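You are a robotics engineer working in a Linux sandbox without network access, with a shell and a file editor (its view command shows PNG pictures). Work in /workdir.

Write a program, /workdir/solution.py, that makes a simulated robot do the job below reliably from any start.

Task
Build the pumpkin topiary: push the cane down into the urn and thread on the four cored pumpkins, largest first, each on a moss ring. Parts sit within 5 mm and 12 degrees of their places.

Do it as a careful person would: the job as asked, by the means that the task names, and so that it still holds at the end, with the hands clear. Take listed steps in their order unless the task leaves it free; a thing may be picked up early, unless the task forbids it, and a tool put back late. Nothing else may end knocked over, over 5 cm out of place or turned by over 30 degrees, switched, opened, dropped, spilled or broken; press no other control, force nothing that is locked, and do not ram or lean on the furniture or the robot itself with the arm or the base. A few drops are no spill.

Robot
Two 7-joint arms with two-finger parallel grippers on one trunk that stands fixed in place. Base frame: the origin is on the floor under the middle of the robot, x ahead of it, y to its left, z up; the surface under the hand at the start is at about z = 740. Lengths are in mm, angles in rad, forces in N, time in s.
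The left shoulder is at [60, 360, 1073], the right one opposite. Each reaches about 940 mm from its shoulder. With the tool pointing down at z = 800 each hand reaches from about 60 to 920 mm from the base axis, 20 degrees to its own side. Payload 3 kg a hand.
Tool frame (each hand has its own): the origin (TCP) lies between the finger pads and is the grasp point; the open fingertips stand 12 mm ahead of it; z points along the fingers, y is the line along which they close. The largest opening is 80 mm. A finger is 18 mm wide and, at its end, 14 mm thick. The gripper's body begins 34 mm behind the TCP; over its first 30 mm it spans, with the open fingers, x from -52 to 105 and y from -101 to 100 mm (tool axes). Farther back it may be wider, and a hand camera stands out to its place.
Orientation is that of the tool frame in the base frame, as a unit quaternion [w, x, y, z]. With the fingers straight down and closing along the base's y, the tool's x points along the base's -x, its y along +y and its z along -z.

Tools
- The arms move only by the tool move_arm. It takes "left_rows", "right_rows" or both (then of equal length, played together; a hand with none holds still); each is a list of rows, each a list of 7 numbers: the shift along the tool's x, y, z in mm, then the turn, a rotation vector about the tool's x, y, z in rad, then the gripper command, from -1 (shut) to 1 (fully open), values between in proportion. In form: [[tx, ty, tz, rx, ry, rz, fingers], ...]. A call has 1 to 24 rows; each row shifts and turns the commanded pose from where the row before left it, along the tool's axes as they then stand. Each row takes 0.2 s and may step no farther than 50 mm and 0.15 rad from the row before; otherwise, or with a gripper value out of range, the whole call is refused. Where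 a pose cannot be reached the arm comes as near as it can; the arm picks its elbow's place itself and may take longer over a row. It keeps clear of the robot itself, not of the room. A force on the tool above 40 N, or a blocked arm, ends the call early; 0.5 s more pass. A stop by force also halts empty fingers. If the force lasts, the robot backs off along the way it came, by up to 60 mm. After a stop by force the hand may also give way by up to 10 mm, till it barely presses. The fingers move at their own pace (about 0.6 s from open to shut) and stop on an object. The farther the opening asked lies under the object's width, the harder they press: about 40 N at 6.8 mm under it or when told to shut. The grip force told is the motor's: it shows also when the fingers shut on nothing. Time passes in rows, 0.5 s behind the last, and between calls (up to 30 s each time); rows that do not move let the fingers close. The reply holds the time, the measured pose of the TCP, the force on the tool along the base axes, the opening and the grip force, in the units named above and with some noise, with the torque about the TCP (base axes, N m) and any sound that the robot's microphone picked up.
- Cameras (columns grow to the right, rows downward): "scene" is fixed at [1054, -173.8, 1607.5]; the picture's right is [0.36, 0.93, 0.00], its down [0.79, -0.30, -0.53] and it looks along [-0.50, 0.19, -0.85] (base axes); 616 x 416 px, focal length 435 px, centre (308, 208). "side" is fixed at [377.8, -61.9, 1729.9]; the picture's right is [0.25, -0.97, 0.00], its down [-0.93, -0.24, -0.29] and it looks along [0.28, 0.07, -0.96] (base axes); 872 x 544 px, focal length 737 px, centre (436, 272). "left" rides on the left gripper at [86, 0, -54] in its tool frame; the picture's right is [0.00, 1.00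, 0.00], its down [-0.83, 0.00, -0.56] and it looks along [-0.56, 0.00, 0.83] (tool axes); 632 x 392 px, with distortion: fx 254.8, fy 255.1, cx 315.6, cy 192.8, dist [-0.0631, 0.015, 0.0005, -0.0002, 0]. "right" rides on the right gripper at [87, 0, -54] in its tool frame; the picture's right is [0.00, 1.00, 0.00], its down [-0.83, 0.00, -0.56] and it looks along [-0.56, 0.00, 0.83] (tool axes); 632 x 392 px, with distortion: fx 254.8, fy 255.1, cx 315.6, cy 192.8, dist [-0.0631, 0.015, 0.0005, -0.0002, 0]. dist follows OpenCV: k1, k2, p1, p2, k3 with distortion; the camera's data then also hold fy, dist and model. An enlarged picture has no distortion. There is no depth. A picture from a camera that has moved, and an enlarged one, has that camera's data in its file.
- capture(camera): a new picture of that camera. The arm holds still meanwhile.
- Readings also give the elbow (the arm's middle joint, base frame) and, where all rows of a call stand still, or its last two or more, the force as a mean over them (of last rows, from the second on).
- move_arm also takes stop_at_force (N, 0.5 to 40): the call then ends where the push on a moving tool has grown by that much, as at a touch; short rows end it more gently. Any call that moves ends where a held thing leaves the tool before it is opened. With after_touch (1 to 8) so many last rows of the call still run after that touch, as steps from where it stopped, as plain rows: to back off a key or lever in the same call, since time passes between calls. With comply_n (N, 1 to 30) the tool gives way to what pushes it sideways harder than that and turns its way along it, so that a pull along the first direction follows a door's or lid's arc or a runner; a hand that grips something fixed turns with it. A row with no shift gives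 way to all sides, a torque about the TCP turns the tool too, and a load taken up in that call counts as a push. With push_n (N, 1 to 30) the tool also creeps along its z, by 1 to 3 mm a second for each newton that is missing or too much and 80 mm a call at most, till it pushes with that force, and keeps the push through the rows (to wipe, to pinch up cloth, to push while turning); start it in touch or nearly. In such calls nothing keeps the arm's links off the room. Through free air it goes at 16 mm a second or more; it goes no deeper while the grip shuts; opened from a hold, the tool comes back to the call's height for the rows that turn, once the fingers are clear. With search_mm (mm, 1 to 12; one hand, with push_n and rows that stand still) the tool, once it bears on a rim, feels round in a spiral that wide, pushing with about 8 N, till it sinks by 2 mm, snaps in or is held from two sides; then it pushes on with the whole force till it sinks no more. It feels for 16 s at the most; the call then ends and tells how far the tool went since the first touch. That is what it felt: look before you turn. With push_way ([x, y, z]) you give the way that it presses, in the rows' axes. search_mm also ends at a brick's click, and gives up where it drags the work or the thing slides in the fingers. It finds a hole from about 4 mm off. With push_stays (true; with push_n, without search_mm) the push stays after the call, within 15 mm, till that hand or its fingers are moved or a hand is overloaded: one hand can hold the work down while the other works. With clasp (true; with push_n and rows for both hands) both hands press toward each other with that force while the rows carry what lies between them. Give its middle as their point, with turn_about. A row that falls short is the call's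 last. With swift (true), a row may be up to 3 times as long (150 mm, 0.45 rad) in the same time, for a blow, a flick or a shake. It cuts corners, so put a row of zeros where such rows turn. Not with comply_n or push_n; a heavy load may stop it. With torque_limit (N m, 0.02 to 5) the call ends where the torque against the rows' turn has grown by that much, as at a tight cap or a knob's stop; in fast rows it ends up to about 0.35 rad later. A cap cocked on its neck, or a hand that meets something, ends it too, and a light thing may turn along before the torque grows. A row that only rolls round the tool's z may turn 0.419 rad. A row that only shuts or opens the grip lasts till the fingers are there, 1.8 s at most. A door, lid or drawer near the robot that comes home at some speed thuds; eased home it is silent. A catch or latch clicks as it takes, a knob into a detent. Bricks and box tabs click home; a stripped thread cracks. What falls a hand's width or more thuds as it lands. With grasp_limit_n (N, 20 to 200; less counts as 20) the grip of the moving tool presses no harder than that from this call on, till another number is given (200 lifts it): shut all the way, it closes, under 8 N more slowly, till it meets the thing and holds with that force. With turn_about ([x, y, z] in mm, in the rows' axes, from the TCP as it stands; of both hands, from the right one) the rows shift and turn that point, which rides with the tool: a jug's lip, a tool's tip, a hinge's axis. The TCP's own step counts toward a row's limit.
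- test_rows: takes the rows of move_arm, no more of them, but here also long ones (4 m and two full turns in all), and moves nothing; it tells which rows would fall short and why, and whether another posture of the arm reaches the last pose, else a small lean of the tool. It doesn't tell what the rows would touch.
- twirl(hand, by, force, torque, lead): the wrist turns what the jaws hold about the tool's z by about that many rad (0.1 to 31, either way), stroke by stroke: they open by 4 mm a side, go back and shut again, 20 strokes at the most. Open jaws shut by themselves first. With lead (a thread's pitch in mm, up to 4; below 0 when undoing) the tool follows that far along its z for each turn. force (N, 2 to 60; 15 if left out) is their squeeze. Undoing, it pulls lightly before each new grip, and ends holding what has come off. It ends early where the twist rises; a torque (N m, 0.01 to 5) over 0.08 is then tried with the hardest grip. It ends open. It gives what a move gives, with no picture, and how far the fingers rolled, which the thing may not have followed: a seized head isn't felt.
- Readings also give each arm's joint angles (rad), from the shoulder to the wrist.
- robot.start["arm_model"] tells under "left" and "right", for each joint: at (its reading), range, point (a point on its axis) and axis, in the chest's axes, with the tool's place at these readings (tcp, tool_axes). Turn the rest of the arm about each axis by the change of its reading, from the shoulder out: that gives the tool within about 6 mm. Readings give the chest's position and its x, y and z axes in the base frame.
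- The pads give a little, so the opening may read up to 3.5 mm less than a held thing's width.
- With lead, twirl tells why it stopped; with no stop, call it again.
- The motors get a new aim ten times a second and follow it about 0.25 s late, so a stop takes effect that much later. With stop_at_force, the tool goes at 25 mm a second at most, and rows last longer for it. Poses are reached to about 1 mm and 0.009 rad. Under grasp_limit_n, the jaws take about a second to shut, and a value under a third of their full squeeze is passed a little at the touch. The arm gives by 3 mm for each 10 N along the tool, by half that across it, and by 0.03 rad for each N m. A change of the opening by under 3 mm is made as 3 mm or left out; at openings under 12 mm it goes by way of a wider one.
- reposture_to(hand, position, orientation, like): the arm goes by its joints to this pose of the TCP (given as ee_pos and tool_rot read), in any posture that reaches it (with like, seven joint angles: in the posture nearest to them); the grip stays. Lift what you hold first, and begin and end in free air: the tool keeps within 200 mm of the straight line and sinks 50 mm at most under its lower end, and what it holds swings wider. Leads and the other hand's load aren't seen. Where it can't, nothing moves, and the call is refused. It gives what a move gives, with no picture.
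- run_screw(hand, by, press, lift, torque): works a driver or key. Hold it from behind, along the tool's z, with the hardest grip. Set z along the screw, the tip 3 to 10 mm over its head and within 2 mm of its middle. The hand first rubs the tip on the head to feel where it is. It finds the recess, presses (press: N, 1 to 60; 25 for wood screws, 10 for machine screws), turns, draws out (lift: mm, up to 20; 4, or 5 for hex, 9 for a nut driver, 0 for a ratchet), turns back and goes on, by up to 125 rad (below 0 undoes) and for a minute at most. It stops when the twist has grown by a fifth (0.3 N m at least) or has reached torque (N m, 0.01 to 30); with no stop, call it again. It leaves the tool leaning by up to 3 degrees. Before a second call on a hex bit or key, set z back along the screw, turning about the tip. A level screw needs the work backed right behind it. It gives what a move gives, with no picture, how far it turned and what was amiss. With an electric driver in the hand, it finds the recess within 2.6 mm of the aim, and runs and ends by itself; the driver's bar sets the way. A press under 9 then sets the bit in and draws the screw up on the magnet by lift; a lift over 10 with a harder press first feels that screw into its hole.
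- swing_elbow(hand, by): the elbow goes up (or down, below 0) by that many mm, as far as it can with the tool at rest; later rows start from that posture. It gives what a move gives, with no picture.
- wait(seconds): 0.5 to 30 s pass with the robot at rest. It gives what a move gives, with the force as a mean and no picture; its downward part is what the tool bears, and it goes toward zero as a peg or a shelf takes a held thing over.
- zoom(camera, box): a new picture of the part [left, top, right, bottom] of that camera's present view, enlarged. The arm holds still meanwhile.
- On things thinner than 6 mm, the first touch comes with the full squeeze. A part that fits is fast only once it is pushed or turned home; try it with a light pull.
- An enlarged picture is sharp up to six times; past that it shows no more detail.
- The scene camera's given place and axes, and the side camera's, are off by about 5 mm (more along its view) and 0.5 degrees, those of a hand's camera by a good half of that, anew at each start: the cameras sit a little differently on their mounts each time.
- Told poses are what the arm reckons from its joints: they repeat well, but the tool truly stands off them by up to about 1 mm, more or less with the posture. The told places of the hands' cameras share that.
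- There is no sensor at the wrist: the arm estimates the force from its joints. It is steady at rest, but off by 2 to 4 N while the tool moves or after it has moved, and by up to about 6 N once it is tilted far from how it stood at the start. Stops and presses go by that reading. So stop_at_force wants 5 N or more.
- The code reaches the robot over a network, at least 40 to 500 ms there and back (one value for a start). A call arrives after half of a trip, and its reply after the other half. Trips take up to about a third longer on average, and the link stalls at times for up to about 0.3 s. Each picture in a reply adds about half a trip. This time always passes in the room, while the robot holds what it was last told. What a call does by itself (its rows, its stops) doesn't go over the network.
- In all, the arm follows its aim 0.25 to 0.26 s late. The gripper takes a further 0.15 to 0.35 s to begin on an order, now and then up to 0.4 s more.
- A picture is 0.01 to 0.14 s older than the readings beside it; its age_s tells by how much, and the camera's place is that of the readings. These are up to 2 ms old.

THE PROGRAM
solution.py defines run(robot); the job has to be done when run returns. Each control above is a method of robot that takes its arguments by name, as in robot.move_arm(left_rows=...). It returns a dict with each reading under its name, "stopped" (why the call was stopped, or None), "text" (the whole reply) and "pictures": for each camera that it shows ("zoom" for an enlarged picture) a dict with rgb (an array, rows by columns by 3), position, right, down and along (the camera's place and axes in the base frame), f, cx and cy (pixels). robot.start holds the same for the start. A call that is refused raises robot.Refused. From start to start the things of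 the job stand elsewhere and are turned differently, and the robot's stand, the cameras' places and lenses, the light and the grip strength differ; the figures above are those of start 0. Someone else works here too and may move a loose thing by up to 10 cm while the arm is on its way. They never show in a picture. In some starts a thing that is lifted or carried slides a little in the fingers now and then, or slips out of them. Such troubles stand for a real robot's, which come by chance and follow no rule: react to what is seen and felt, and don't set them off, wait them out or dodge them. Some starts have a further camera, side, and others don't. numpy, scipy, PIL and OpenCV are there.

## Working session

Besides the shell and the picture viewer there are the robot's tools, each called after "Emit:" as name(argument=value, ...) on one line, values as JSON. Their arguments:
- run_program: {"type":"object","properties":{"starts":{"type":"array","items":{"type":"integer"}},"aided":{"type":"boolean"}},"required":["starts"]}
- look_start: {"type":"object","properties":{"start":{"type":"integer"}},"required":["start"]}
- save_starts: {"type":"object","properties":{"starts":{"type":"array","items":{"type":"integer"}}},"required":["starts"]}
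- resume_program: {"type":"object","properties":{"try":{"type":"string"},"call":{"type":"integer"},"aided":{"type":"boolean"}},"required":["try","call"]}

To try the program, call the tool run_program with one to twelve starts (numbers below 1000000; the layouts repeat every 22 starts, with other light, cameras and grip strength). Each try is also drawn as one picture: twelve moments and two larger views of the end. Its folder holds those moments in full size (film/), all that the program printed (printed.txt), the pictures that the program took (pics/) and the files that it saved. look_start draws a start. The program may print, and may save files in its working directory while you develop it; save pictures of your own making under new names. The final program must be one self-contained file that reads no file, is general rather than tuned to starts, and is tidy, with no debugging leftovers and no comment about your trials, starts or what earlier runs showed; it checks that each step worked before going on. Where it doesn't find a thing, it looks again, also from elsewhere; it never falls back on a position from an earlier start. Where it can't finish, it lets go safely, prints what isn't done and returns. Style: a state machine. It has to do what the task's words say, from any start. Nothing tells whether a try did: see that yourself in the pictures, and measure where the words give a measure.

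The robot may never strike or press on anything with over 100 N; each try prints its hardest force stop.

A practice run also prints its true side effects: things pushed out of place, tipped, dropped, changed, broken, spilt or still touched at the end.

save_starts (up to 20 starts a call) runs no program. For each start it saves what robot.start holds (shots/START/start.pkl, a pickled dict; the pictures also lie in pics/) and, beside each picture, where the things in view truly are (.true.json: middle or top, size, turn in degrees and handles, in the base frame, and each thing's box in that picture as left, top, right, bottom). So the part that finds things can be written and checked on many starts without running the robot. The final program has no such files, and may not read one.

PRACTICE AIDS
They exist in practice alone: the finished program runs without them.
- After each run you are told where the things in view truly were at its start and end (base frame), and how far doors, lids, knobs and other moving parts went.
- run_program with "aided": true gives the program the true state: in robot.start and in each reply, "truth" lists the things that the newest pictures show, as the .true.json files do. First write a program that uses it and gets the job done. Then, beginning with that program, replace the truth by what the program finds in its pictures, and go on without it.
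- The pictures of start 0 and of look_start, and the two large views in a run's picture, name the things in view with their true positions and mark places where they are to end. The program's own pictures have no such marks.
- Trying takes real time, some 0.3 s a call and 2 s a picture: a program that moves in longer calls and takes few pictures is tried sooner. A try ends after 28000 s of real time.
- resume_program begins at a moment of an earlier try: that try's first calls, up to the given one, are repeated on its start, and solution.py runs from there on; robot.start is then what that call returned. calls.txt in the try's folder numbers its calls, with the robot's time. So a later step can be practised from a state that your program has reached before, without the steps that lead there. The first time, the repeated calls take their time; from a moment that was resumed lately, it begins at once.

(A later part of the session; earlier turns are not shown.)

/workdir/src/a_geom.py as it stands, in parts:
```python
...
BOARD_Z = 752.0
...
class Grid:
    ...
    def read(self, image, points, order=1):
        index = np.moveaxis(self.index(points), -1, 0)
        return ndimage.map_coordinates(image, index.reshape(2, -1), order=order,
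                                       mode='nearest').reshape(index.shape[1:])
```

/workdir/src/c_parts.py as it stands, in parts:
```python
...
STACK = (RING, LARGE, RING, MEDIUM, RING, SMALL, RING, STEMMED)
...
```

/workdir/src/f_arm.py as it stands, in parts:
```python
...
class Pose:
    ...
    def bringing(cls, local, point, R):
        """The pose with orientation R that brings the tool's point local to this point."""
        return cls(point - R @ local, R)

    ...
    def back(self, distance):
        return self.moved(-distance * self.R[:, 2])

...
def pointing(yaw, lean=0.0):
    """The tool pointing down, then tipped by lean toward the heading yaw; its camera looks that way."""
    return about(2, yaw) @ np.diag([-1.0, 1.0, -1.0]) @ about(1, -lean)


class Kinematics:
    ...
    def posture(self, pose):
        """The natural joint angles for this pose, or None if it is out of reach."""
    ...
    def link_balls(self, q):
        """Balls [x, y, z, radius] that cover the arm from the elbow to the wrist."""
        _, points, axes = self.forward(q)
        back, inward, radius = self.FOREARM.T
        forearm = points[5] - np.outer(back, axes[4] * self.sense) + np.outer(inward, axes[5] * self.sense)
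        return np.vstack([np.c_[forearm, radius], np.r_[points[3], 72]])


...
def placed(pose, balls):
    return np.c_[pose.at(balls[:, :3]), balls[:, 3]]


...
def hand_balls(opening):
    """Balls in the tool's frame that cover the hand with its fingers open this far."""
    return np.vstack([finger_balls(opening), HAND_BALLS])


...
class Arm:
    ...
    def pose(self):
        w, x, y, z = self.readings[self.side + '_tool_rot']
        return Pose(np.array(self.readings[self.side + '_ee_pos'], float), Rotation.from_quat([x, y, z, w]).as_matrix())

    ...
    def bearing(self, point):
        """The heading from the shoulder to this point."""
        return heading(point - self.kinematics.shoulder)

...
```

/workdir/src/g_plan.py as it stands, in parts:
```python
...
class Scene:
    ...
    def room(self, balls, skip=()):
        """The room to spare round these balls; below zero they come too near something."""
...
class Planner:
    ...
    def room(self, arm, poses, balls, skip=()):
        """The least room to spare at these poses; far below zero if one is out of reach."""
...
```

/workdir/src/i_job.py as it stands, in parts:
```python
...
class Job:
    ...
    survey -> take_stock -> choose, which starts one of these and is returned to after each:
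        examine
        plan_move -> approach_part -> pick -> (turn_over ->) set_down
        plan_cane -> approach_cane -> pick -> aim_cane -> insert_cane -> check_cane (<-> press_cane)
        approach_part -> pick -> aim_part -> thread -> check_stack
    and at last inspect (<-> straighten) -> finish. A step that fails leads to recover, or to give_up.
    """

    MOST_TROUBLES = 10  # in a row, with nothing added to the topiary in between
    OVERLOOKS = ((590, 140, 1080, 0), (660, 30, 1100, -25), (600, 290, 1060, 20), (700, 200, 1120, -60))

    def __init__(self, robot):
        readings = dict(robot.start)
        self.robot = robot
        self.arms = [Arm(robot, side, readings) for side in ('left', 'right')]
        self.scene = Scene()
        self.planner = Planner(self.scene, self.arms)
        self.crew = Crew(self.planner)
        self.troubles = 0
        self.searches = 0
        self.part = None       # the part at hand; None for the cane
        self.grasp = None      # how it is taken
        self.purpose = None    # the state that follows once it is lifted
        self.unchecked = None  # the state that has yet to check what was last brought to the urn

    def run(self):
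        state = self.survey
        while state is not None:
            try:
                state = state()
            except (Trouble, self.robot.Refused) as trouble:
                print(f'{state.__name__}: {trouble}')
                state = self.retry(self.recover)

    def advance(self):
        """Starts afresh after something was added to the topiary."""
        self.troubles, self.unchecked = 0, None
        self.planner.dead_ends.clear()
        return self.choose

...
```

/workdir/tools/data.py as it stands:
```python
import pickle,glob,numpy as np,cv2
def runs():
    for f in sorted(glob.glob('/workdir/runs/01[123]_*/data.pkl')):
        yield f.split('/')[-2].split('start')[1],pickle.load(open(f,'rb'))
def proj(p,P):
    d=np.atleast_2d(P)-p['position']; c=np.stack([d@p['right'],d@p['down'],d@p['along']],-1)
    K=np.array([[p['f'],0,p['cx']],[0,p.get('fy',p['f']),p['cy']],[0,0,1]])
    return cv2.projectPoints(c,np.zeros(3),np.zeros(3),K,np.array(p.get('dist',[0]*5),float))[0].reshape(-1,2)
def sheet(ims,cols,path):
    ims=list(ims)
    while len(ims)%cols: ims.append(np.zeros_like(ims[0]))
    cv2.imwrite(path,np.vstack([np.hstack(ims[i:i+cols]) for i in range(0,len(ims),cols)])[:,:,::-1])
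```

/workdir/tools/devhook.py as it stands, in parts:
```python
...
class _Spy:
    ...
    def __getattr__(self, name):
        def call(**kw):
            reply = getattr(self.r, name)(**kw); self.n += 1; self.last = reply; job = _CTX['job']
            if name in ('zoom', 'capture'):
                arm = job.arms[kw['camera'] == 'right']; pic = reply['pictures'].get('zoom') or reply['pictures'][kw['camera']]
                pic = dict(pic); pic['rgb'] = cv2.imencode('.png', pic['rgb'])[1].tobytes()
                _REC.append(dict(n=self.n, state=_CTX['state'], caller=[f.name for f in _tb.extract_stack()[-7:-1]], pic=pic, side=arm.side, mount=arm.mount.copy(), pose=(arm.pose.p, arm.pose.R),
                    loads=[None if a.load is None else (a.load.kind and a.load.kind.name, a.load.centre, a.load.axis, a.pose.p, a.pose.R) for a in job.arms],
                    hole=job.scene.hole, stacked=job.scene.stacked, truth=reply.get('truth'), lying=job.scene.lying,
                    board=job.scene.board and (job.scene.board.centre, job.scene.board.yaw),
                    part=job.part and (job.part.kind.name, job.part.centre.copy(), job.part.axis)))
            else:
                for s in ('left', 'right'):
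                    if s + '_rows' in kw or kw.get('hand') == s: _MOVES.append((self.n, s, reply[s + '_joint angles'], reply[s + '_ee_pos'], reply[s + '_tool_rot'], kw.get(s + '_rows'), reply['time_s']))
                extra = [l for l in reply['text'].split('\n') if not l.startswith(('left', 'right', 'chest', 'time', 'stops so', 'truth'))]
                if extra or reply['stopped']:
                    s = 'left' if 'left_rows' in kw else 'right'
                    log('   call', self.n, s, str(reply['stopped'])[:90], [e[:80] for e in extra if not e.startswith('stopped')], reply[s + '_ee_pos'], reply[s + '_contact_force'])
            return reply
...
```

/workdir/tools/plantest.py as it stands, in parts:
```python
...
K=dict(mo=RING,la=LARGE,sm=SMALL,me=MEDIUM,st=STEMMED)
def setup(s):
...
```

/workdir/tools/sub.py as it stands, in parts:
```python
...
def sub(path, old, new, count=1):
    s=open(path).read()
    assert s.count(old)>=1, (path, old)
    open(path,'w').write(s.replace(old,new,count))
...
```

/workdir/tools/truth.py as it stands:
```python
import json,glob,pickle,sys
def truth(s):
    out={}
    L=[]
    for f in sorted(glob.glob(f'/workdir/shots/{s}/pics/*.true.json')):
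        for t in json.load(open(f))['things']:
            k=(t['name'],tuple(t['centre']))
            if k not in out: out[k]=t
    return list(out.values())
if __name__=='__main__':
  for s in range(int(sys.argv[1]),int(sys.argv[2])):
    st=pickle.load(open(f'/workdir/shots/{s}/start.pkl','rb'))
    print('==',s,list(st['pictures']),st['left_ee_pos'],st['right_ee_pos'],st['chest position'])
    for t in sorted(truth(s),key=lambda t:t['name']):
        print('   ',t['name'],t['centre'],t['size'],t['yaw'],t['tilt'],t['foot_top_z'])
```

```bash
cd /workdir; cat src/c_parts.py; cat tools/sim.py tools/zones.py tools/plantest.py tools/simall.sh
```

```text
# ---------------------------------------------------------------------------------------------
# Rings and pumpkins in close-up pictures
# ---------------------------------------------------------------------------------------------

@dataclass(frozen=True)
class Kind:
    name: str
    colour: str
    radius: float
    half: float              # half the body's height
    top: float = 0.0         # from the middle up to the bore's mouth, or to the stem
    bottom: float = 0.0      # from the middle down to the bore's mouth

    def extent(self, along):
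        """How far the body reaches from its middle in a direction with this cosine to its axis."""
        along = np.minimum(np.abs(along), 1.0)
        return ((self.radius * np.sqrt(1 - along ** 2)) ** 1.55 + (self.half * along) ** 1.55) ** (1 / 1.55)


RING = Kind('moss ring', 'green', 23.0, 7.5)
LARGE = Kind('large pumpkin', 'orange', 29.0, 19.5, 12.6, 18.0)
MEDIUM = Kind('medium pumpkin', 'white', 26.0, 17.5, 11.0, 16.2)
SMALL = Kind('small pumpkin', 'orange', 22.5, 15.5, 9.2, 14.2)
STEMMED = Kind('stemmed pumpkin', 'white', 19.6, 14.0, 12.5, 13.0)
STACK = (RING, LARGE, RING, MEDIUM, RING, SMALL, RING, STEMMED)


def ramp(x, low, high):
    return np.clip((x - low) / (high - low), 0, 1)


def disc(radius):
    return cv2.getStructuringElement(cv2.MORPH_ELLIPSE, (2 * round(radius) + 1,) * 2)


def colour_share(colour, redness, yellowness):
    """How surely each pixel has the colour of the moss or of the orange pumpkins."""
    if colour == 'green':
        return ramp(yellowness, 0.52, 0.82) * ramp(redness, 0.25, 0.1)
    return ramp(yellowness, 0.5, 0.85) * ramp(redness, 0.22, 0.4)


def groove_share(grid, bright, redness, yellowness):
    """Thin dark lines on a pale ground: what tells a white pumpkin from the board."""
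    vivid = colour_share('green', redness, yellowness) + colour_share('orange', redness, yellowness) > 0.5
    vivid = cv2.morphologyEx(vivid.astype(np.uint8), cv2.MORPH_OPEN, disc(2 / grid.step))
    lines = cv2.morphologyEx(bright, cv2.MORPH_BLACKHAT, disc(2 / grid.step))
    pale = (cv2.dilate(vivid, disc(3 / grid.step)) == 0) & (bright + lines > np.median(bright) - 0.5)
    return ramp(lines, 0.06, 0.16) * pale


def closed_path(gain):
    """The smooth closed path with the most gain through a table of angles by radii."""
    count, radii = gain.shape
    jumps = np.arange(-3, 4)
    reach = np.clip(np.arange(radii)[:, None] + jumps, 0, radii - 1)
    total, came = np.zeros(radii), []
    for i in range(2 * count):
        options = total[reach] - 0.035 * jumps ** 2
        came.append(reach[np.arange(radii), options.argmax(1)])
        total = options.max(1) + gain[i % count]
    path = [total.argmax()]
    for step in came[:0:-1]:
        path.append(step[path[-1]])
    return np.roll(path[::-1][count // 2:count // 2 + count], count // 2)


def biggest_spot(mask, opening):
    """The pixels of the largest blob that a disc of this radius fits into."""
    labels, count = ndimage.label(cv2.morphologyEx(mask.astype(np.uint8), cv2.MORPH_OPEN, disc(opening)))
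    return np.argwhere(labels == np.bincount(labels.ravel())[1:].argmax() + 1) if count else np.zeros((0, 2))


@dataclass
class Outline:
    """A part as one picture shows it."""
    view: View
    middle: np.ndarray       # a point on the line of sight through the outline's middle
    normals: np.ndarray      # of planes through the camera that touch the outline
    hole: np.ndarray = None  # a point on the line of sight to the bore's mouth
    stem: np.ndarray = None  # the same for the stem


def trace_outline(view, guess, colour, least=0.8):
    """The outline of the part of this colour nearest to guess, if at least this share of it shows."""
    grid = Grid.facing(view, guess, 56, 0.4)
    bright, redness, yellowness = log_colours(view.sample(grid.points), 1.0)
    white = colour == 'white'
    body = groove_share(grid, bright, redness, yellowness) if white else colour_share(colour, redness, yellowness)
    shade = (bright - blur(bright, 5)) / 0.2 if white else body
    off = np.linalg.norm(grid.points - guess, axis=-1)
    weight = blur(body * view.sees(grid.points, 1), 13 / grid.step) * np.exp(-(off / 60) ** 2)
    middle = np.array(np.unravel_index(weight.argmax(), grid.shape), float)

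    slope = np.gradient(blur(shade, 0.7))
    angles = np.linspace(0, 2 * np.pi, 96, endpoint=False)
    ways = np.stack([np.cos(angles), np.sin(angles)], -1)
    radii = np.arange(12 if white else 6, 37, grid.step)
    for _ in range(3):
        index = middle + ways[:, None] * radii[:, None] / grid.step
        outward = sum(ndimage.map_coordinates(s, np.moveaxis(index, -1, 0), order=1) * w[:, None]
                      for s, w in zip(slope, ways.T))
        edge = np.tanh((np.abs(outward) if white else -outward) / 0.15)
        path = np.arange(len(ways)), closed_path(edge * np.sqrt(radii / 20))
        line = index[path]
        middle = (line.max(0) + line.min(0)) / 2
    inside = cv2.fillPoly(np.zeros(grid.shape, np.uint8), [line[:, ::-1].round().astype(np.int32)], 1)
    inside = cv2.erode(inside, disc(1.5 / grid.step)) > 0
    seen = view.sees(grid.point(line), 3)
    if ((edge[path] > 0.3) & seen).mean() < least or body[inside].mean() < (0.04 if white else 0.6):
        return None

    farthest = (line @ ways[::3].T).argmax(0)
    ways, touching = ways[::3][seen[farthest]], grid.point(line[farthest[seen[farthest]]])
    normals = unit(np.cross(ways[:, ::-1] * [-1, 1] @ grid.axes, touching - view.position))
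    normals *= np.sign((normals * (ways @ grid.axes)).sum(1))[:, None]
    outline = Outline(view, grid.point(middle), normals)
    outline.line = grid.point(line)
    outline.q = (round(float((edge[path] > 0.3).mean()), 2), round(float(body[inside].mean()), 2))
    if colour != 'green':
        red = bright + (2 * redness + yellowness) / 3
        dark = np.median(red[inside]) - red
        spot = biggest_spot(inside & (dark > 0.65), 2 / grid.step)
        if 35 < len(spot) * grid.step ** 2 < 130 and dark[tuple(spot.T)].mean() > 0.95:
            outline.hole = grid.point(spot.mean(0))
        outline.dbg = (round(len(spot) * grid.step ** 2), round(float(dark[tuple(spot.T)].mean()), 2) if len(spot) else 0)
    if white and outline.hole is None:
        spot = biggest_spot(inside & (yellowness > np.median(yellowness[inside]) + 0.17), 1.6 / grid.step)
        outline.dbg += (round(len(spot) * grid.step ** 2),)
        if 45 < len(spot) * grid.step ** 2 < 300:
            outline.stem = grid.point(spot.mean(0))
    return outline


@dataclass(eq=False)
class Part:
    kind: Kind
    centre: np.ndarray
    axis: np.ndarray         # from its bottom to its top
    flat: bool = False       # it lies level on the board or on the table
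    measured: bool = True    # its pose comes from close-ups, not only from a wide picture

    @property
    def ready(self):
        return self.flat and self.axis[2] > 0

    @property
    def top(self):
        return self.centre[2] + self.kind.extent(self.axis[2]) + (10 if self.kind is STEMMED else 2)


def shape_misses(outlines, kind, centre, axis):
    """By how much a part in this pose misses what the pictures show, in units of their noise."""
    misses = []
    for outline in outlines:
        eye = outline.view.position
        misses.append((outline.normals @ (eye - centre) - kind.extent(outline.normals @ axis)) / 1.5)
        shows_top = axis @ (eye - centre) > 0
        if outline.hole is not None:
            mouth = centre + axis * (kind.top if shows_top and kind is not STEMMED else -kind.bottom)
            misses.append(np.cross(mouth - eye, unit(outline.hole - eye)) / 0.6)
        if outline.stem is not None:
            misses.append(np.cross(centre + axis * kind.top - eye, unit(outline.stem - eye)) / 1.2)
    return np.concatenate(misses)


def solve(misses, first):
    """The parameters with the least robust sum of squared misses, and that sum."""
    fit = optimize.least_squares(misses, first, loss='soft_l1', max_nfev=25, xtol=1e-4, ftol=1e-4)
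    return fit.x, 2 * fit.cost


def fit_part(outlines, colour, board):
    """The part that these outlines from different places show, or None."""
    middle = crossing([o.view.position for o in outlines], [o.middle - o.view.position for o in outlines])
    leans = [UP] + [unit(UP + level(way)) for way in range(0, 360, 90)]
    fits = []
    for kind in dict.fromkeys(k for k in STACK if k.colour == colour):
        for side in (1,) if kind is RING else (1, -1):
            doubt = 0.0 if side > 0 else 3.0
            for lean in leans:
                def pose(x):
                    return x[:3], side * unit(np.r_[x[3:] / 20, 1.0])
                x, cost = solve(lambda x: shape_misses(outlines, kind, *pose(x)), np.r_[middle, 20 * lean[:2] / lean[2]])
                fits.append((cost + doubt + 8.0, Part(kind, *pose(x))))
            inset = board.inset(middle)
            if inset > 2 or inset < -0.7 * kind.radius:
                z = (BOARD_Z if inset > 0 else TABLE_Z) + kind.half
                x, cost = solve(lambda x: np.r_[shape_misses(outlines, kind, x, side * UP), (x[2] - z) / 0.6], middle)
                fits.append((cost + doubt, Part(kind, at_height(x, z), side * UP, True)))
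    cost, part = min(fits, key=lambda fit: fit[0])
    part.dbg = sorted((round(c, 1), p.kind.name[:2], p.flat, round(float(p.axis[2]), 2)) for c, p in fits)
    return part if cost < 22 * len(outlines) and TABLE_Z < part.centre[2] < CANE_TOP_Z else None


def silhouette(view, part):
    """The line round the part as this camera sees it."""
    angles = np.linspace(0, 2 * np.pi, 181)
    axes = Grid.facing(view, part.centre, 1, 1).axes
    out, round_ = (np.c_[np.cos(a), np.sin(a)] @ axes for a in (angles, angles + np.pi / 2))
    reach = ndimage.gaussian_filter1d(part.kind.extent(out @ part.axis), 3, mode='wrap') - 0.5 * (part.kind is not RING)
    reach /= np.sqrt(1 - (reach / norm(part.centre - view.position)) ** 2)
    return part.centre + reach[:, None] * out + np.gradient(reach, angles)[:, None] * round_


def has_colour(view, points, colour):
    """Whether most of these points have the colour in the picture."""
    _, redness, yellowness = log_colours(view.sample(points[None]), 0.1)
    if colour == 'white':
        return ((np.abs(redness - 0.1) < 0.2) & (yellowness < 0.42)).mean() > 0.6
    return colour_share(colour, redness, yellowness).mean() > 0.6


def spot_part(view, part, reach):
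    """A point on the line of sight to the middle of this part, if it is within reach of its place."""
    line = silhouette(view, part)
    middle, fit = match_edges(view, part.centre, [line], reach, 1.0, 0.04)
    spot_part.fit = fit
    inside = np.vstack([middle + share * (line - part.centre) for share in (0.55, 0.8)])
    return middle if fit > 0.3 and has_colour(view, inside[view.sees(inside)], part.kind.colour) else None


def surface_pattern(view, part):
    """The flecks of a ring, or the grooves of a pumpkin, round its middle."""
    grid = Grid.facing(view, part.centre, 0.75 * part.kind.radius + 4, 0.4)
    bright, _, yellowness = log_colours(view.sample(grid.points), 1.5)
    image = yellowness if part.kind is RING else bright
    off = np.linalg.norm(grid.points - part.centre, axis=-1)
    inside = (off < 0.75 * part.kind.radius) & (off > 10 * (part.kind is RING))
    detail = (image - blur(image, 5)) * inside
    return np.tanh(detail / (1.5 * np.abs(detail[inside]).mean() + 1e-6)).astype(np.float32)


def same_pattern(a, b):
    """Whether two patterns of a held part are alike and lie at the same place."""
    _, fit, _, place = cv2.minMaxLoc(cv2.matchTemplate(a, b[10:-10, 10:-10], cv2.TM_CCOEFF_NORMED))
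    same_pattern.fit = fit, norm(np.subtract(place, 10)) * 0.4
    return fit > 0.55 and norm(np.subtract(place, 10)) < 4.3
"""Offline kinematic run of the whole Job with truth in place of vision.  sim.py [-v] layout[:seed] ..."""
import sys; ARGS=sys.argv[1:]; sys.argv=sys.argv[:1]
_n=__name__; __name__='sim'
exec(open('/workdir/tools/plantest.py').read())
import io,collections
VERBOSE='-v' in ARGS
W=None
class World:
    Refused=type('Refused',(Exception,),{})
    def __init__(s,layout,seed):
        s.rng=np.random.default_rng(seed*100+layout); s.S,_,arms=setup(layout); s.start=dict(arms[0].robot.start); s.rd=dict(s.start)
        s.K={a.side:a.kinematics for a in arms}; s.held={}; s.cane=s.S.lying.copy(); s.standing=False; s.stack=[]; s.parts=s.S.parts
        s.pslip=0.12*(seed%3==1); s.pmove=0.1*(seed%3==2); s.t=0; s.calls=0; s.pics=0; s.notes=[]; s.job=None; s.slid=False
        s.pose={h:Arm(s,h,s.rd).pose for h in s.K}; s.q={h:np.array(s.rd[h+'_joint angles']) for h in s.K}; s.w={h:80. for h in s.K}
    def reply(s,stopped=None):
        s.calls+=1; r=dict(stopped=stopped,text='',time_s=s.t)
        for h in s.K:
            x=Rotation.from_matrix(s.pose[h].R).as_quat(); r.update({h+'_ee_pos':list(s.pose[h].p),h+'_tool_rot':[x[3],*x[:3]],h+'_joint angles':list(s.q[h]),h+'_grip_width':s.w[h]})
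        return r
    def carry(s):
        for h,(o,a,b) in s.held.items():
            if o=='cane': s.cane=s.pose[h].at(a)
            else: o.centre,o.axis=s.pose[h].at(a),s.pose[h].R@b
    def scatter(s,o,reach):
        B=s.S.board
        for k in range(999):
            if o=='cane':
                c=at_height(s.cane.mean(0),0)+np.r_[s.rng.uniform(-1,1,2)*(reach+k/5),BOARD_Z+4]; d=level(s.rng.uniform(0,360))*111.5; pts=np.linspace(c-d,c+d,12); r=6
            else:
                c=at_height(o.centre,0)+np.r_[s.rng.uniform(-1,1,2)*(reach+k/5),0]; pts=c[None]; r=o.kind.radius
            others=[(p.centre,p.kind.radius) for p in s.parts if p is not o]+[(s.S.hole,48)]+[(B.place(REST_AHEAD,y),17) for y in(-62,62)]+([] if s.standing or o=='cane' else [(p,5) for p in np.linspace(*s.cane,12)])
            if B.inset(pts).min()>5 and all(np.linalg.norm((pts-p)[:,:2],axis=1).min()>r+q+2 for p,q in others): break
        if o=='cane': s.cane=np.array([c-d,c+d])
        else: o.centre,o.flat=at_height(c,BOARD_Z+o.kind.half),True; o.axis=UP*(np.sign(o.axis[2]) if reach>60 or o.kind in(RING,STEMMED) else s.rng.choice([1,1,-1]))
    def move_arm(s,left_rows=None,right_rows=None,stop_at_force=None):
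        h='left' if left_rows else 'right'; K=s.K[h]; cmd=s.pose[h]; rows=left_rows or right_rows; s.t+=.8
        drop=s.rng.integers(len(rows)) if h in s.held and len(rows)>8 and not stop_at_force and s.pose[h].p[2]<1000 and s.rng.random()<s.pslip and norm((s.pose[h].p-s.S.hole)[:2])>60 else -1
        for i,row in enumerate(rows):
            assert norm(row[:3])<=50 and norm(row[3:6])<=.15,row
            s.t+=max(.2,norm(row[:3])/25) if stop_at_force else .2
            cmd=Pose(cmd.at(row[:3]),cmd.R@rotation(row[3:6])); q=K.inverse(cmd,s.q[h])
            if q is None or (q<K.low-K.SPARE-[0,0,0,.25,0,0,0]).any() or (q>K.high+K.SPARE).any():
                s.notes.append(f'SHORT {s.state} {h} {None if q is None else q.round(2)}'); continue
            s.q[h],s.pose[h]=q,cmd; s.carry()
            if i==drop:
                o=s.held.pop(h)[0]; s.scatter(o,40); s.w[h]=0; s.notes.append('slip'); return s.reply('the held thing left the tool')
        want=(rows[-1][6]+1)*40; P=s.pose[h]
        if h in s.held and want>s.w[h]:
            o=s.held.pop(h)[0]
            if any(x[0] is o for x in s.held.values()): pass
            elif o=='cane': s.standing=norm((s.cane.mean(0)-s.S.hole)[:2])<5
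            elif s.standing and norm((o.centre-s.S.hole)[:2])<5:
                s.parts.remove(o); o.centre=at_height(s.S.hole,SEAT_Z[len(s.stack)]); s.stack.append(o); assert o.axis[2]>.9
            else: o.centre,o.axis,o.flat=at_height(o.centre,BOARD_Z+o.kind.half),UP*(1 if o.kind is RING else np.sign(o.axis[2])),True
        if h not in s.held:
            s.w[h]=want
            if want==0:
                o=next((p for p in s.parts if norm(p.centre-P.p)<15),None); d=unit(s.cane[1]-s.cane[0])
                if o: s.held[h]=(o,P.local(o.centre),o.axis@P.R); s.w[h]=2*o.kind.radius-1
                elif norm(np.cross(P.p-s.cane[0],d))<12: s.held[h]=('cane',P.local(s.cane),None); s.w[h]=6.7
        if s.state in('approach_part','approach_cane') and s.rng.random()<s.pmove/2:
            o=next((p for p in s.parts if s.job.part and norm(p.centre-s.job.part.centre)<9),'cane' if s.state=='approach_cane' else None)
            if o: s.scatter(o,70); s.notes.append('moved')
        return s.reply()
    def reposture_to(s,hand,position,orientation,like): s.q[hand]=np.array(like); s.t+=1; return s.reply()
    def pic(s,camera):
        P=s.pose[camera]; r,d,a=(P.R@CAMERA_AXES).T; s.pics+=1; s.t+=.3
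        return dict(s.start['pictures'][camera],position=P.at(CAMERA_AT),right=r,down=d,along=a)
    def capture(s,camera): return dict(pictures={camera:s.pic(camera)})
    def zoom(s,camera,box): return dict(pictures=dict(zoom=s.pic(camera)))
def find_board(v): return W.S.board
def find_urns(v,b): return [W.S.hole+[3,2,1.5]]
def find_hole(v,g): return W.S.hole.copy()
def find_rim(v,g,r): return at_height(W.S.hole,URN_RIM_Z)
def fit_mount(s,known=None): W.notes.append(f'cal{len(s)}'); return np.zeros(6),W.S.hole,0
def cloth_heights(*a): return W.S.ground.copy()
def find_parts(v,b): return [Part(p.kind,p.centre+[2,2,0],UP,measured=False) for p in W.parts if any(x.sees(p.centre,20) for x in v)]
def find_lying_cane(v,b): return W.cane+[2,0,-3]
def trace_outline(v,g,colour,least=.8):
    p=next((p for p in W.parts if p.kind.colour==colour and norm(p.centre-g)<25),None)
    return p and types.SimpleNamespace(p=p,hole=1 if abs(unit(v.position-p.centre)@p.axis)>.55 else None,stem=None)
def fit_part(o,c,b):
    p=o[0].p; W.notes+=[f'weak{len(o)}']*(not p.flat and (len(o)<3 or not any(x.hole for x in o) and c!='green'))
    return Part(p.kind,p.centre+np.r_[W.rng.normal(0,.6,2),0 if p.flat else W.rng.normal(0,.7)],p.axis if p.flat else unit(p.axis+W.rng.normal(0,.03,3)),p.flat)
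def spot_part(v,part,reach): return next((p.centre for p in W.parts+W.stack if p.kind is part.kind and norm(p.centre-part.centre)<reach),None)
def surface_pattern(*a): return 1
def same_pattern(a,b): return True
def find_tip(v,g): return at_height(W.S.hole,CANE_TOP_Z) if W.standing else None
def trace_cane(v,a,b,slack):
    e=W.cane if (W.cane[1]-W.cane[0])@(b-a)>0 else W.cane[::-1]; d=unit(e[1]-e[0])
    if max(norm(np.cross(p-e[0],d)) for p in(a,b))>slack+6: return None
    return np.array([at_height(W.S.hole,807),at_height(W.S.hole,990.5)]) if W.standing else e
def _wrap(name):
    f=getattr(Job,name)
    @functools.wraps(f)
    def g(self):
        W.state=name; W.states[name]+=1; t=W.t
        try: return f(self)
        finally:
            W.times[name]+=W.t-t
            if VERBOSE: sys.stderr.write(f'{W.t:.0f} {name} {self.part and (self.part.kind.name,self.part.centre)}\n')
    setattr(Job,name,g)
import inspect as _i
for _k,_f in list(vars(Job).items()):
    if callable(_f) and _k not in('run','__init__','approach','grip') and len(_i.signature(_f).parameters)==1: _wrap(_k)
_det=Planner.way_out
def _d(self,arm,goal): r=_det(self,arm,goal); W.notes.append(f'detour:{W.state}:{r is not None}'); return r
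Planner.way_out=_d
def simulate(layout,seed):
    global W
    W=World(layout,seed); W.states=collections.Counter(); W.times=collections.Counter(); W.job=Job(W); out=io.StringIO(); t0=time.process_time()
    with contextlib.redirect_stdout(out): W.job.run()
    ok=[p.kind for p in W.stack]==list(STACK); lines=collections.Counter(out.getvalue().split('\n')[:-2])
    print(f'{layout}:{seed}','ok' if ok else 'FAIL',f't={W.t:.0f} calls={W.calls} pics={W.pics} cpu={time.process_time()-t0:.0f} moves={W.states["set_down"]}',
          ' '.join(f'{k}x{v}' if v>1 else k for k,v in collections.Counter(W.notes).items())[:300],{k:v for k,v in lines.items() if 'lost what' not in k and 'no longer' not in k} or '',flush=True)
if _n=='__main__':
    for a in ARGS:
        if a!='-v': simulate(*map(int,(a+':0').split(':')[:2]))
import sys; _a=sys.argv[1:]; sys.argv=['x']; __name__='d'
exec(open('/workdir/tools/plantest.py').read())
for spec in _a:
    l,k=spec.split(':'); S,P,arms=setup(int(l)); kind=K[k]; S.parts=[]; S.lying=None; S.standing=True; S.stacked=max(i for i,x in enumerate(STACK) if x is kind)
    print(spec,'hole',S.hole[:2],'board',S.board.centre[:2]); t0=time.time()
    for ahead in range(130,-131,-26):
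        s=''
        for left in range(250,-251,-25):
            c=S.board.place(ahead,left)+kind.half*UP
            if norm((c-S.hole)[:2])<44+kind.radius: s+=' O'; continue
            if np.hypot(ahead-REST_AHEAD,abs(left)-REST_LEFT)<18+kind.radius: s+=' r'; continue
            p=Part(kind,c,UP,True); S.parts=[p]
            s+=' .' if P.moving_grasp(p) else ' p' if hasattr(P,'pushing') and P.pushing(p) else ' X'
        print(s,flush=True)
    print(round(time.time()-t0))
exec(open('/workdir/tools/lib.py').read())
from truth import truth
import time,types
np.set_printoptions(precision=0,suppress=True,linewidth=200)
K=dict(mo=RING,la=LARGE,sm=SMALL,me=MEDIUM,st=STEMMED)
def setup(s):
    T=truth(s if s!=16 else 38); st=pickle.load(open(f'/workdir/shots/{s}/start.pkl','rb')); robot=types.SimpleNamespace(start=st)
    arms=[Arm(robot,h,dict(st)) for h in('left','right')]; S=Scene(); P=Planner(S,arms)
    b=[t for t in T if 'board' in t['name']][0]; S.board=B=Board(at_height(b['centre'],BOARD_Z),b['yaw']+90)
    L=B.local(S.grid.points); dd=100-np.hypot(L[...,0]-255,L[...,1]*.9)
    S.set_ground(np.where(dd>0,TABLE_Z+np.minimum(28+.7*dd,85),np.where((abs(L[...,0]-50)<115)&(abs(L[...,1]+405)<95),782,TABLE_Z)))
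    S.hole=at_height([t for t in T if 'urn' in t['name']][0]['centre'],HOLE_Z)
    c=np.array([t for t in T if 'cane' in t['name']][0]['centre']); S.lying=np.array([c-level(B.yaw+90)*111.5,c+level(B.yaw+90)*111.5])
    for t in T:
        if t['name'][:2] in K:
            c=np.array(t['centre'],float); l=B.local(c); o=np.abs(l)-BOARD_HALF; i=o.argmax(); d=np.zeros(3); d[i]=np.sign(l[i]); d=about(2,B.yaw)@d
            a=np.radians(t['tilt']); k=K[t['name'][:2]]; ax=UP*np.cos(a)+d*np.sin(a); c=c-(5*ax if k is STEMMED else 0)
            if t['tilt'] in(0,180): c[2]=(BOARD_Z if c[2]-k.half>746 else TABLE_Z)+k.half
            S.parts.append(Part(k,c,ax,t['tilt'] in(0,180)))
    return S,P,arms
def relay(S,P,p):
    g=P.moving_grasp(p)
    if g is None: print('NOGRASP',p.kind.name[:2],p.centre,end=' '); return None
    S.parts.remove(p); arm,load=g.arm,g.load
    print(f'[{p.kind.name[:2]}{arm.side[0]}{load.lean:.0f}/{load.centre[2]:.0f}',end='')
    if load.inverted:
        arm.load=load; arm.readings[arm.side+'_grip_width']=2*p.kind.radius; h=P.handing_over(arm); arm.load=None
        if h is None: print('NOHANDOVER'); return None
        print(' flip',h[0].p,end=''); arm,load=h[1].arm,h[1].load
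    sd=P.setting_down(arm,load,p.centre)
    if sd is None: print(' NOSPOT]',end=' '); return None
    t=angle_between(sd.R@load.axis,UP); print(f' t{t:.0f}]' if t>1 else ']',end=' ')
    p=Part(p.kind,at_height(sd.at(load.centre),BOARD_Z+p.kind.half),UP,True); S.parts.append(p); return p
if __name__=='__main__':
  for s in map(int,sys.argv[1:]):
    S,P,arms=setup(s); t0=time.time(); print(s,end=' ')
    for _ in range(8):
        p=P.in_the_way()
        if p is None: break
        relay(S,P,p)
    g=P.cane_grasp(S.lying)
    if g is None: print('NO CANE',end=' ')
    else: print('cane',g.arm.side[0],round(angle_between(g.pose.R[:,2],-UP)),P.inserting(g.arm,g.load),end=' | ')
    S.lying=None; S.standing=True
    for i,k in enumerate(STACK):
        S.stacked=i; c=[p for p in S.parts if p.kind is k]
        if not c: continue
        gs=[(p,P.threading_grasp(p)) for p in c if p.ready]; gs=[x for x in gs if x[1]]
        if not gs:
            p=relay(S,P,c[0]); gs=[(p,P.threading_grasp(p))] if p else []
        if not gs or gs[0][1] is None: print(k.name[:2],'NONE',end=' '); continue
        p,g=gs[0]; S.parts.remove(p)
        print(f'{k.name[:2]}{g.arm.side[0]}{g.load.centre[2]:.0f}/{P.threading(g.arm,g.load)-g.arm.bearing(S.hole):.0f}',end=' ')
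    print(round(time.time()-t0,1),g.load.headroom(),flush=True)
#!/bin/bash
# simall.sh seed...  : all layouts offline on two processes
export OMP_NUM_THREADS=1 OPENBLAS_NUM_THREADS=1
a=""; b=""
for s in "$@"; do for l in 0 2 4 6 8 10 12 14 16 18 20; do a="$a $l:$s"; b="$b $((l+1)):$s"; done; done
python3 /workdir/tools/sim.py $a > /tmp/sim1.txt 2>&1 & python3 /workdir/tools/sim.py $b > /tmp/sim2.txt 2>&1; wait
cat /tmp/sim1.txt /tmp/sim2.txt
```

```bash
cd /workdir; cat tools/sub.py tools/lib.py tools/slides.py tools/drops.py; cat src/b_vision.py; ls runs | tr '\n' ' '; du -sh runs; df -h /workdir | tail -1
```

```text
import os; os.chdir('/workdir')
def sub(path, old, new, count=1):
    s=open(path).read()
    assert s.count(old)>=1, (path, old)
    open(path,'w').write(s.replace(old,new,count))
def add(path, text):
    s=open(path).read().rstrip('\n')+'\n'
    open(path,'w').write(s+text)
import glob,sys,pickle
sys.path.insert(0,'/workdir/tools')
for _f in sorted(glob.glob('/workdir/src/[a-z]_*.py')): exec(compile(open(_f).read(),_f,'exec'))
from data import runs,sheet
def recs(pattern):
    for f in sorted(glob.glob(f'/workdir/runs/{pattern}/rec.pkl')):
        d=pickle.load(open(f,'rb'))
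        for r in d['rec']:
            r['run']=f.split('/')[-2]; yield r
def view_of(r):
    pic=dict(r['pic']); pic['rgb']=cv2.imdecode(np.frombuffer(pic['rgb'],np.uint8),1); return View(pic,r['mount'])
def shown(v,c,half,step,gain=1.0):
    g=Grid.facing(v,c,half,step); im=np.clip(v.sample(g.points)*gain,0,255).astype(np.uint8)*v.sees(g.points)[...,None]
    return g,np.ascontiguousarray(im.astype(np.uint8))
def mark(g,v,im,p,col=(255,0,0),r=3):
    n=unit(g.centre-v.position)
    for q in np.reshape(p,(-1,3)):
        q=v.position+(q-v.position)*((g.centre-v.position)@n)/((q-v.position)@n); i=g.index(q); cv2.circle(im,(int(round(i[1])),int(round(i[0]))),r,col,1)
def label(im,t): cv2.putText(im,t,(3,12),0,.4,(255,255,0),1)
KINDS={k.name:k for k in STACK}
import sys; _p=sys.argv[1:]; exec(open('/workdir/tools/lib.py').read())
np.set_printoptions(precision=1,suppress=True,linewidth=200)
rows=[]
for pat in _p:
  first=None
  for r in recs(pat):
    if 'look_at_part' not in r['caller']: continue
    l=[l for l in r['loads'] if l][0]; P=Pose(*r['pose']); kind=KINDS[l[0]]; part=Part(kind,P.at(l[1]),P.R@l[2]); v=view_of(r)
    T=[t for t in r['truth'] if t['name'][:4]==kind.name[:4]]
    if not T: continue
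    t=min(T,key=lambda t:norm(t['centre']-part.centre)); loc=P.local(np.array(t['centre'],float)); tilt=min(t['tilt'],180-t['tilt'])
    pt=surface_pattern(v,part)
    if r['state']=='pick': first=(pt,loc,tilt); continue
    if r['state']=='aim_part' and first:
        same_pattern(first[0],pt); m=spot_part(v,part,9)
        rows.append((r['run'][-7:],r['n'],kind.name[:2],tilt,norm(loc-first[1]),*same_pattern.fit,(loc-first[1])@P.R.T))
rows.sort(key=lambda x:-(x[3]/5+x[4]/3+x[6]+3*(1-x[5])))
for x in rows[:32]: print('%s %d %s tilt %d shift %.1f | fit %.2f @%.1f'%x[:7],x[7])
print(len(rows))
import sys,glob,pickle,re,numpy as np
np.set_printoptions(precision=0,suppress=True,linewidth=200)
for d in sorted(glob.glob(f'/workdir/runs/{sys.argv[1]}')):
    try: L=open(d+'/log.txt').read().split('\n')
    except: continue
    idx=[i for i,l in enumerate(L) if 'left the tool' in l and l.startswith('   call')]
    if not idx: continue
    try: R=pickle.load(open(d+'/rec.pkl','rb'))
    except: continue
    M={m[0]:m for m in R.get('moves',[])}
    for i in idx:
        n=int(L[i].split()[1]); row=re.search(r'row (\d+)',L[i]); pk=[l for l in L[:i] if ' pick t=' in l][-1]
        if n not in M: continue
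        m=M[n]; prev=max(k for k in M if k<n and M[k][1]==m[1]); t0=float(re.search(r't=(\d+)',pk).group(1))
        before=[r for r in R['rec'] if r['n']<n and r['truth']]; after=[r for r in R['rec'] if n<r['n']<n+30 and r['truth']]
        ld=[l for l in before[-1]['loads'] if l]; name=ld[0][0] if ld else None
        old=[t['centre'] for r in before[-40:] for t in r['truth']]
        new={(t['name'][:6],tuple(t['centre']),t.get('tilt')) for r in after for t in r['truth'] if t['name'][:4] in('moss','larg','medi','smal','stem','gard') and all(np.linalg.norm(np.subtract(t['centre'],o))>6 for o in old)}
        print(d[-11:],n,name,'row',row and row.group(1),'of',len(m[5]),'dt %.1f'%(m[6]-t0),'from',np.array(M[prev][3]),'at',np.array(m[3]),'->',new,L[i+1].split()[1])
# ---------------------------------------------------------------------------------------------
# Colours and edges; the urn's hole, and the hand cameras' mounts from it
# ---------------------------------------------------------------------------------------------

def blur(image, sigma):
    return cv2.GaussianBlur(image.astype(np.float32), (0, 0), sigma)


def log_colours(rgb, sigma):
    """Brightness, redness (red over green) and yellowness (green over blue), as logarithms."""
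    red, green, blue = np.moveaxis(np.log(blur(rgb, sigma) + 4.0), -1, 0)
    return (red + green + blue) / 3, red - green, green - blue


def circle(centre, radius, axis=UP, angles=np.linspace(0, 360, 73)):
    return centre + radius * np.array([level(angle) for angle in angles]) @ tilting(axis).T


def match_edges(view, centre, lines, reach, softness, weak):
    """Slides these lines across the picture, by up to reach, until they lie along its edges.

    Returns a point on the line of sight to where centre is then, and how well they fit (up to 1).
    Edges are blurred by softness, and count half where the colours change by weak in a millimetre.
    """
    size = max(np.linalg.norm(line - centre, axis=1).max() for line in lines)
    grid = Grid.facing(view, centre, size + reach + 3 * softness, softness / 2)
    seen = cv2.erode(view.sees(grid.points).astype(np.uint8), np.ones((9, 9)))
    slopes = [np.gradient(image, grid.step) for image in log_colours(view.sample(grid.points), 2.0)]
    field = sum((down + 1j * across) ** 2 for down, across in slopes)
    field *= seen / (np.abs(field) + weak ** 2)
    template, length = np.zeros(grid.shape, complex), 0.0
    for line in lines:
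        index = grid.index(view.onto(line, centre, np.cross(*grid.axes)))
        steps = np.diff(index, axis=0) @ [1, 1j]
        np.add.at(template, tuple(np.round((index[1:] + index[:-1]) / 2).astype(int).T), -steps ** 2 / np.abs(steps))
        length += np.abs(steps).sum()
    fit = blur(signal.correlate(field, template / length, 'same', 'fft').real, 1.0)
    fit[np.linalg.norm(grid.points - centre, axis=-1) > reach] = 0
    return grid.point(np.unravel_index(fit.argmax(), grid.shape)), fit.max()


def find_hole(view, guess):
    """The middle of the dark hole in the foam near guess, or None."""
    grid = Grid(at_height(guess, HOLE_Z), 26, 0.25)
    green = blur(view.sample(grid.points)[..., 1], 1.0)
    foam = np.median(green)
    labels, count = ndimage.label(green < 0.5 * (foam + green.min()))
    for label in np.argsort(-np.bincount(labels.ravel())[1:])[:3] + 1:
        inside = np.argwhere(labels == label)
        spread = np.sqrt(np.linalg.eigvalsh(np.cov(inside.T))) * 4 * grid.step if len(inside) > 9 else [0]
        centre = grid.point(inside.mean(0))
        if 7 < min(spread) and max(spread) < 11.5 and green.min() < 0.6 * foam and view.sees(centre, 8):
            return centre
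    return None


def find_rim(view, guess, reach):
    """The middle of the urn's rim within reach of guess, or None."""
    guess = at_height(guess, URN_RIM_Z)
    middle, fit = match_edges(view, guess, [circle(guess, FOAM_RADIUS)], reach, 0.6, 0.04)
    find_rim.fit = fit
    return view.onto(middle, guess) if fit > 0.35 else None


def fit_mount(sightings, known=None):
    """The mount correction and the hole's place from (uncorrected view, hole seen) pairs.

    known is the hole's place by the other camera. Also returns the largest miss of a line of sight, in mm.
    """
    def misses(x):
        out = []
        for view, seen in sightings:
            moved = View(view.picture, x[:6])
            ray = unit(moved.axes @ view.axes.T @ (seen - view.position))
            out.append(np.cross(x[6:] - moved.position, ray))
        return np.array(out)

    def residuals(x):
        astray = x[8] - HOLE_Z if known is None else x[6:] - known
        return np.r_[misses(x).ravel() / 0.3, x[:3] / [2, 2, 4], x[3:6] / 0.0035, astray / 0.7]

    first = np.r_[np.zeros(6), np.median([seen for _, seen in sightings], axis=0)]
    x = optimize.least_squares(residuals, first, x_scale=[1] * 3 + [0.003] * 3 + [1] * 3).x
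    return x[:6], x[6:], np.linalg.norm(misses(x), axis=1).max()


002_start1 004_start18 005_start18 006_start12 007_start12 008_start12 009_start12 010_start12 011_start18 011_start2 012_start100 012_start109 012_start11 012_start14 012_start25 012_start3 012_start42 012_start48 012_start50 012_start59 012_start8 012_start80 013_start2 014_start2 015_start12 015_start19 016_start0 016_start1 016_start16 016_start18 017_start1 017_start10 017_start14 017_start16 017_start18 017_start3 017_start6 017_start8 018_start0 019_start0 020_start10 020_start13 020_start14 020_start17 020_start18 020_start3 020_start4 020_start5 020_start6 020_start7 020_start8 020_start9 3.7G	runs
/dev/vda        252G  5.4G   76G   7% /
```

```bash
cd /workdir; export OMP_NUM_THREADS=1; timeout 500 python3 tools/zones.py 7:mo & timeout 500 python3 tools/zones.py 5:me > /tmp/z2.txt; wait; cat /tmp/z2.txt
```

```text
7:mo hole [702. -61.] board [715. -48.]
 . . . . . . . . X X X X X . . . . . . . .
 . . . . . . . . X X X X . . . . . . . . .
 . . . . . . . . . X X X . . . . . . . . .
 . . . . . . . . . X O O X . . . . . . . .
 . . . . . . . . . O O O O . . . . . . . .
 . . . . . . . . O O O O O O . . . . . . .
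 . . . . . . . . O O O O O O . . . . . . .
 . . . . . . . . . O O O O . . . . . . . .
 . . . . . . . r r . O O r r . . . . . . .
 . . . . . . r r r r . r r r r . . . . . .
 . . . . . . . r r . . . r r . . . . . . .
60
5:me hole [694.  15.] board [715.  40.]
 . . . . . . . . . X X X X . . . . . . . .
 . . . . . . . . . . X X X . . . . . . . .
 . . . . . . . . . . . X X . . . . . . . .
 . . . . . . . . . . X X X . . . . . . . .
 . . . . . . . . . O O O O O . . . . . . .
 . . . . . . . . . O O O O O . . . . . . .
 . . . . . . . . . O O O O O . . . . . . .
 . . . . . . . . . O O O O O . . . . . . .
 . . . . . . r r r r O O O r r . . . . . .
 . . . . . . r r r r . r r r r . . . . . .
 . . . . . . . r r . . . r r . . . . . . .
69
```

```bash
cd /workdir; python3 - <<'E'
exec(open('/workdir/tools/sub.py').read())
sub('src/i_job.py',"""    MOST_TROUBLES = 10  # in a row, with nothing added to the topiary in between
""","""    MOST_TROUBLES, MOST_STEPS = 10, 150  # in a row, with nothing added to the topiary in between
""")
sub('src/i_job.py',"""        self.troubles = 0
        self.searches = 0
""","""        self.troubles = 0
        self.steps = 0
        self.searches = 0
""")
sub('src/i_job.py',"""        while state is not None:
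            try:
""","""        while state is not None:
            self.steps += 1
            if self.steps > self.MOST_STEPS:
                state = self.give_up
            try:
""")
sub('src/i_job.py',"self.troubles, self.unchecked = 0, None\n        self.planner","self.troubles, self.steps, self.unchecked = 0, 0, None\n        self.planner")
sub('tools/devhook.py',"            reply = getattr(self.r, name)(**kw); self.n += 1;","            if self.n > 1300: raise SystemExit('dev call limit')\n            reply = getattr(self.r, name)(**kw); self.n += 1;")
E
cat > tools/why.py <<'E'
import sys; _a=sys.argv[1:]; sys.argv=['x']; __name__='d'
exec(open('/workdir/tools/plantest.py').read())
l,k,x,y=_a; S,P,arms=setup(int(l)); kind=K[k]; S.lying=None; S.standing=True; S.stacked=max(i for i,x in enumerate(STACK) if x is kind)
c=np.array([float(x),float(y),BOARD_Z+kind.half]); S.parts=[]
out=[]
for arm in arms:
  for lean in range(-60,61,10):
    for roll in (0,):
      for turn in range(-180,180,10):
        R=pointing(arm.bearing(c)+turn,lean); pose=Pose.bringing(np.array([0,0,7.]),c,R)
        hb=hand_balls(2*kind.radius+9); r=[]
        for ps in (pose,pose.back(70)):
            q=arm.kinematics.posture(ps)
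            if q is None: r=None; break
            r+=[S.room(placed(ps,hb),['stack']),S.room(placed(ps,hb[:60])),S.room(placed(ps,hb[60:])),S.room(arm.kinematics.link_balls(q))]
        if r: out.append((min(r),arm.side,lean,turn,np.array(r)))
out.sort(key=lambda o:-o[0])
for o in out[:14]: print(round(o[0]),*o[1:])
print(len(out))
E
python3 tools/why.py 7 mo 783 -88; python3 tools/why.py 7 mo 820 -50;  python3 tools/why.py 5 me 820 15
```

```text
-3 right -40 -90 [-3. -3.  6. 21. 42. 42. 44. 79.]
-4 right -50 -100 [ -4.  -4.  -0.  48.  42.  42.  45. 106.]
-4 right -40 -100 [-4. -4.  5. 11. 34. 34. 41. 70.]
-7 right -50 -110 [-7. -7. -2. 36. 32. 32. 45. 94.]
-9 right -40 -110 [-9. -7. -9.  1. 25. 25. 39. 59.]
-13 right -60 -120 [-13.  -8. -13.  60.  22.  28.  22. 120.]
-13 right -60 -110 [-13.  -6. -13.  72.  22.  31.  22. 132.]
-13 right -60 -100 [-13.  -4. -13.  84.  22.  31.  22. 142.]
-13 right 40 70 [-13.  -7. -13.   1.  25.  25.  40.  59.]
-13 right 40 80 [-13.  -4. -13.  11.  34.  34.  40.  70.]
-13 right 40 90 [-13.  -3. -13.  21.  40.  42.  40.  79.]
-16 right -50 -120 [-16.  -8. -16.  23.  22.  22.  45.  81.]
-16 right 30 90 [ -2.  -2.   6. -16.  34.  34.  49.  45.]
-16 right -30 -90 [ -2.  -2.   9. -16.  34.  34.  26.  45.]
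293
-32 right -50 -120 [-32.  -3. -32.  -2.  20.  25.  11.  52.]
-32 right -60 -120 [-32.  -4. -32.  32.  20.  28.  20.  89.]
-32 right 50 60 [-32.  -3. -32.  -2.  13.  25.  11.  52.]
-34 right 40 60 [-32.  -3. -32. -34.  23.  24.  -4.  22.]
-34 left -40 140 [-34.  -3. -34. -19.  21.  22. -10.  22.]
-34 left 40 -40 [-34.  -3. -34. -19.  21.  22. -10.  22.]
-34 right -40 -120 [-32.  -3. -32. -34.  23.  24.  -4.  21.]
-35 left 30 -30 [-27.  -2. -35. -30.  15.  12. -33.   2.]
-35 left -50 140 [-35.  -3. -35.  -3.  14.  22.   5.  46.]
-35 left 50 -40 [-35.  -3. -35.  -3.  13.  22.   5.  46.]
-35 left 40 -30 [-34.  -3. -35. -21.  12.  12. -28.  16.]
-37 left -60 140 [-37.  -4. -37.  23.  15.  24.  15.  81.]
-42 left -50 150 [-42.  -3. -42. -13.   3.  11. -16.  32.]
-42 left 50 -30 [-42.  -3. -42. -13.   3.  11. -16.  32.]
173
-16 left -40 120 [-16.   7. -16.  -0.  36.  36.  14.  50.]
-16 left 40 -60 [-16.   7. -16.  -0.  36.  36.  14.  50.]
-17 left -60 120 [-17.   6. -17.  53.  32.  40.  32. 120.]
-18 left -50 120 [-18.   7. -18.  30.  37.  37.  28.  83.]
-22 left 50 -60 [-22.   7. -22.  30.  23.  37.  23.  83.]
-24 left -40 130 [-24.   7. -24. -18.  27.  27.  -6.  31.]
-24 left 40 -50 [-24.   7. -24. -18.  27.  27.  -6.  32.]
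-24 right -40 -130 [-24.   7. -24. -12.  29.  29.  -2.  36.]
-24 right 40 50 [-24.   7. -24. -12.  29.  29.  -2.  36.]
-26 right -50 -130 [-26.   7. -26.  14.  25.  29.  11.  66.]
-26 right 50 50 [-26.   7. -26.  14.  23.  29.  11.  66.]
-27 right 40 40 [-24.   7. -27. -25.  20.  19. -19.  20.]
-27 right -40 -140 [-24.   7. -27. -25.  20.  19. -19.  20.]
-27 right -60 -130 [-27.   6. -27.  36.  24.  31.  24. 103.]
176
```

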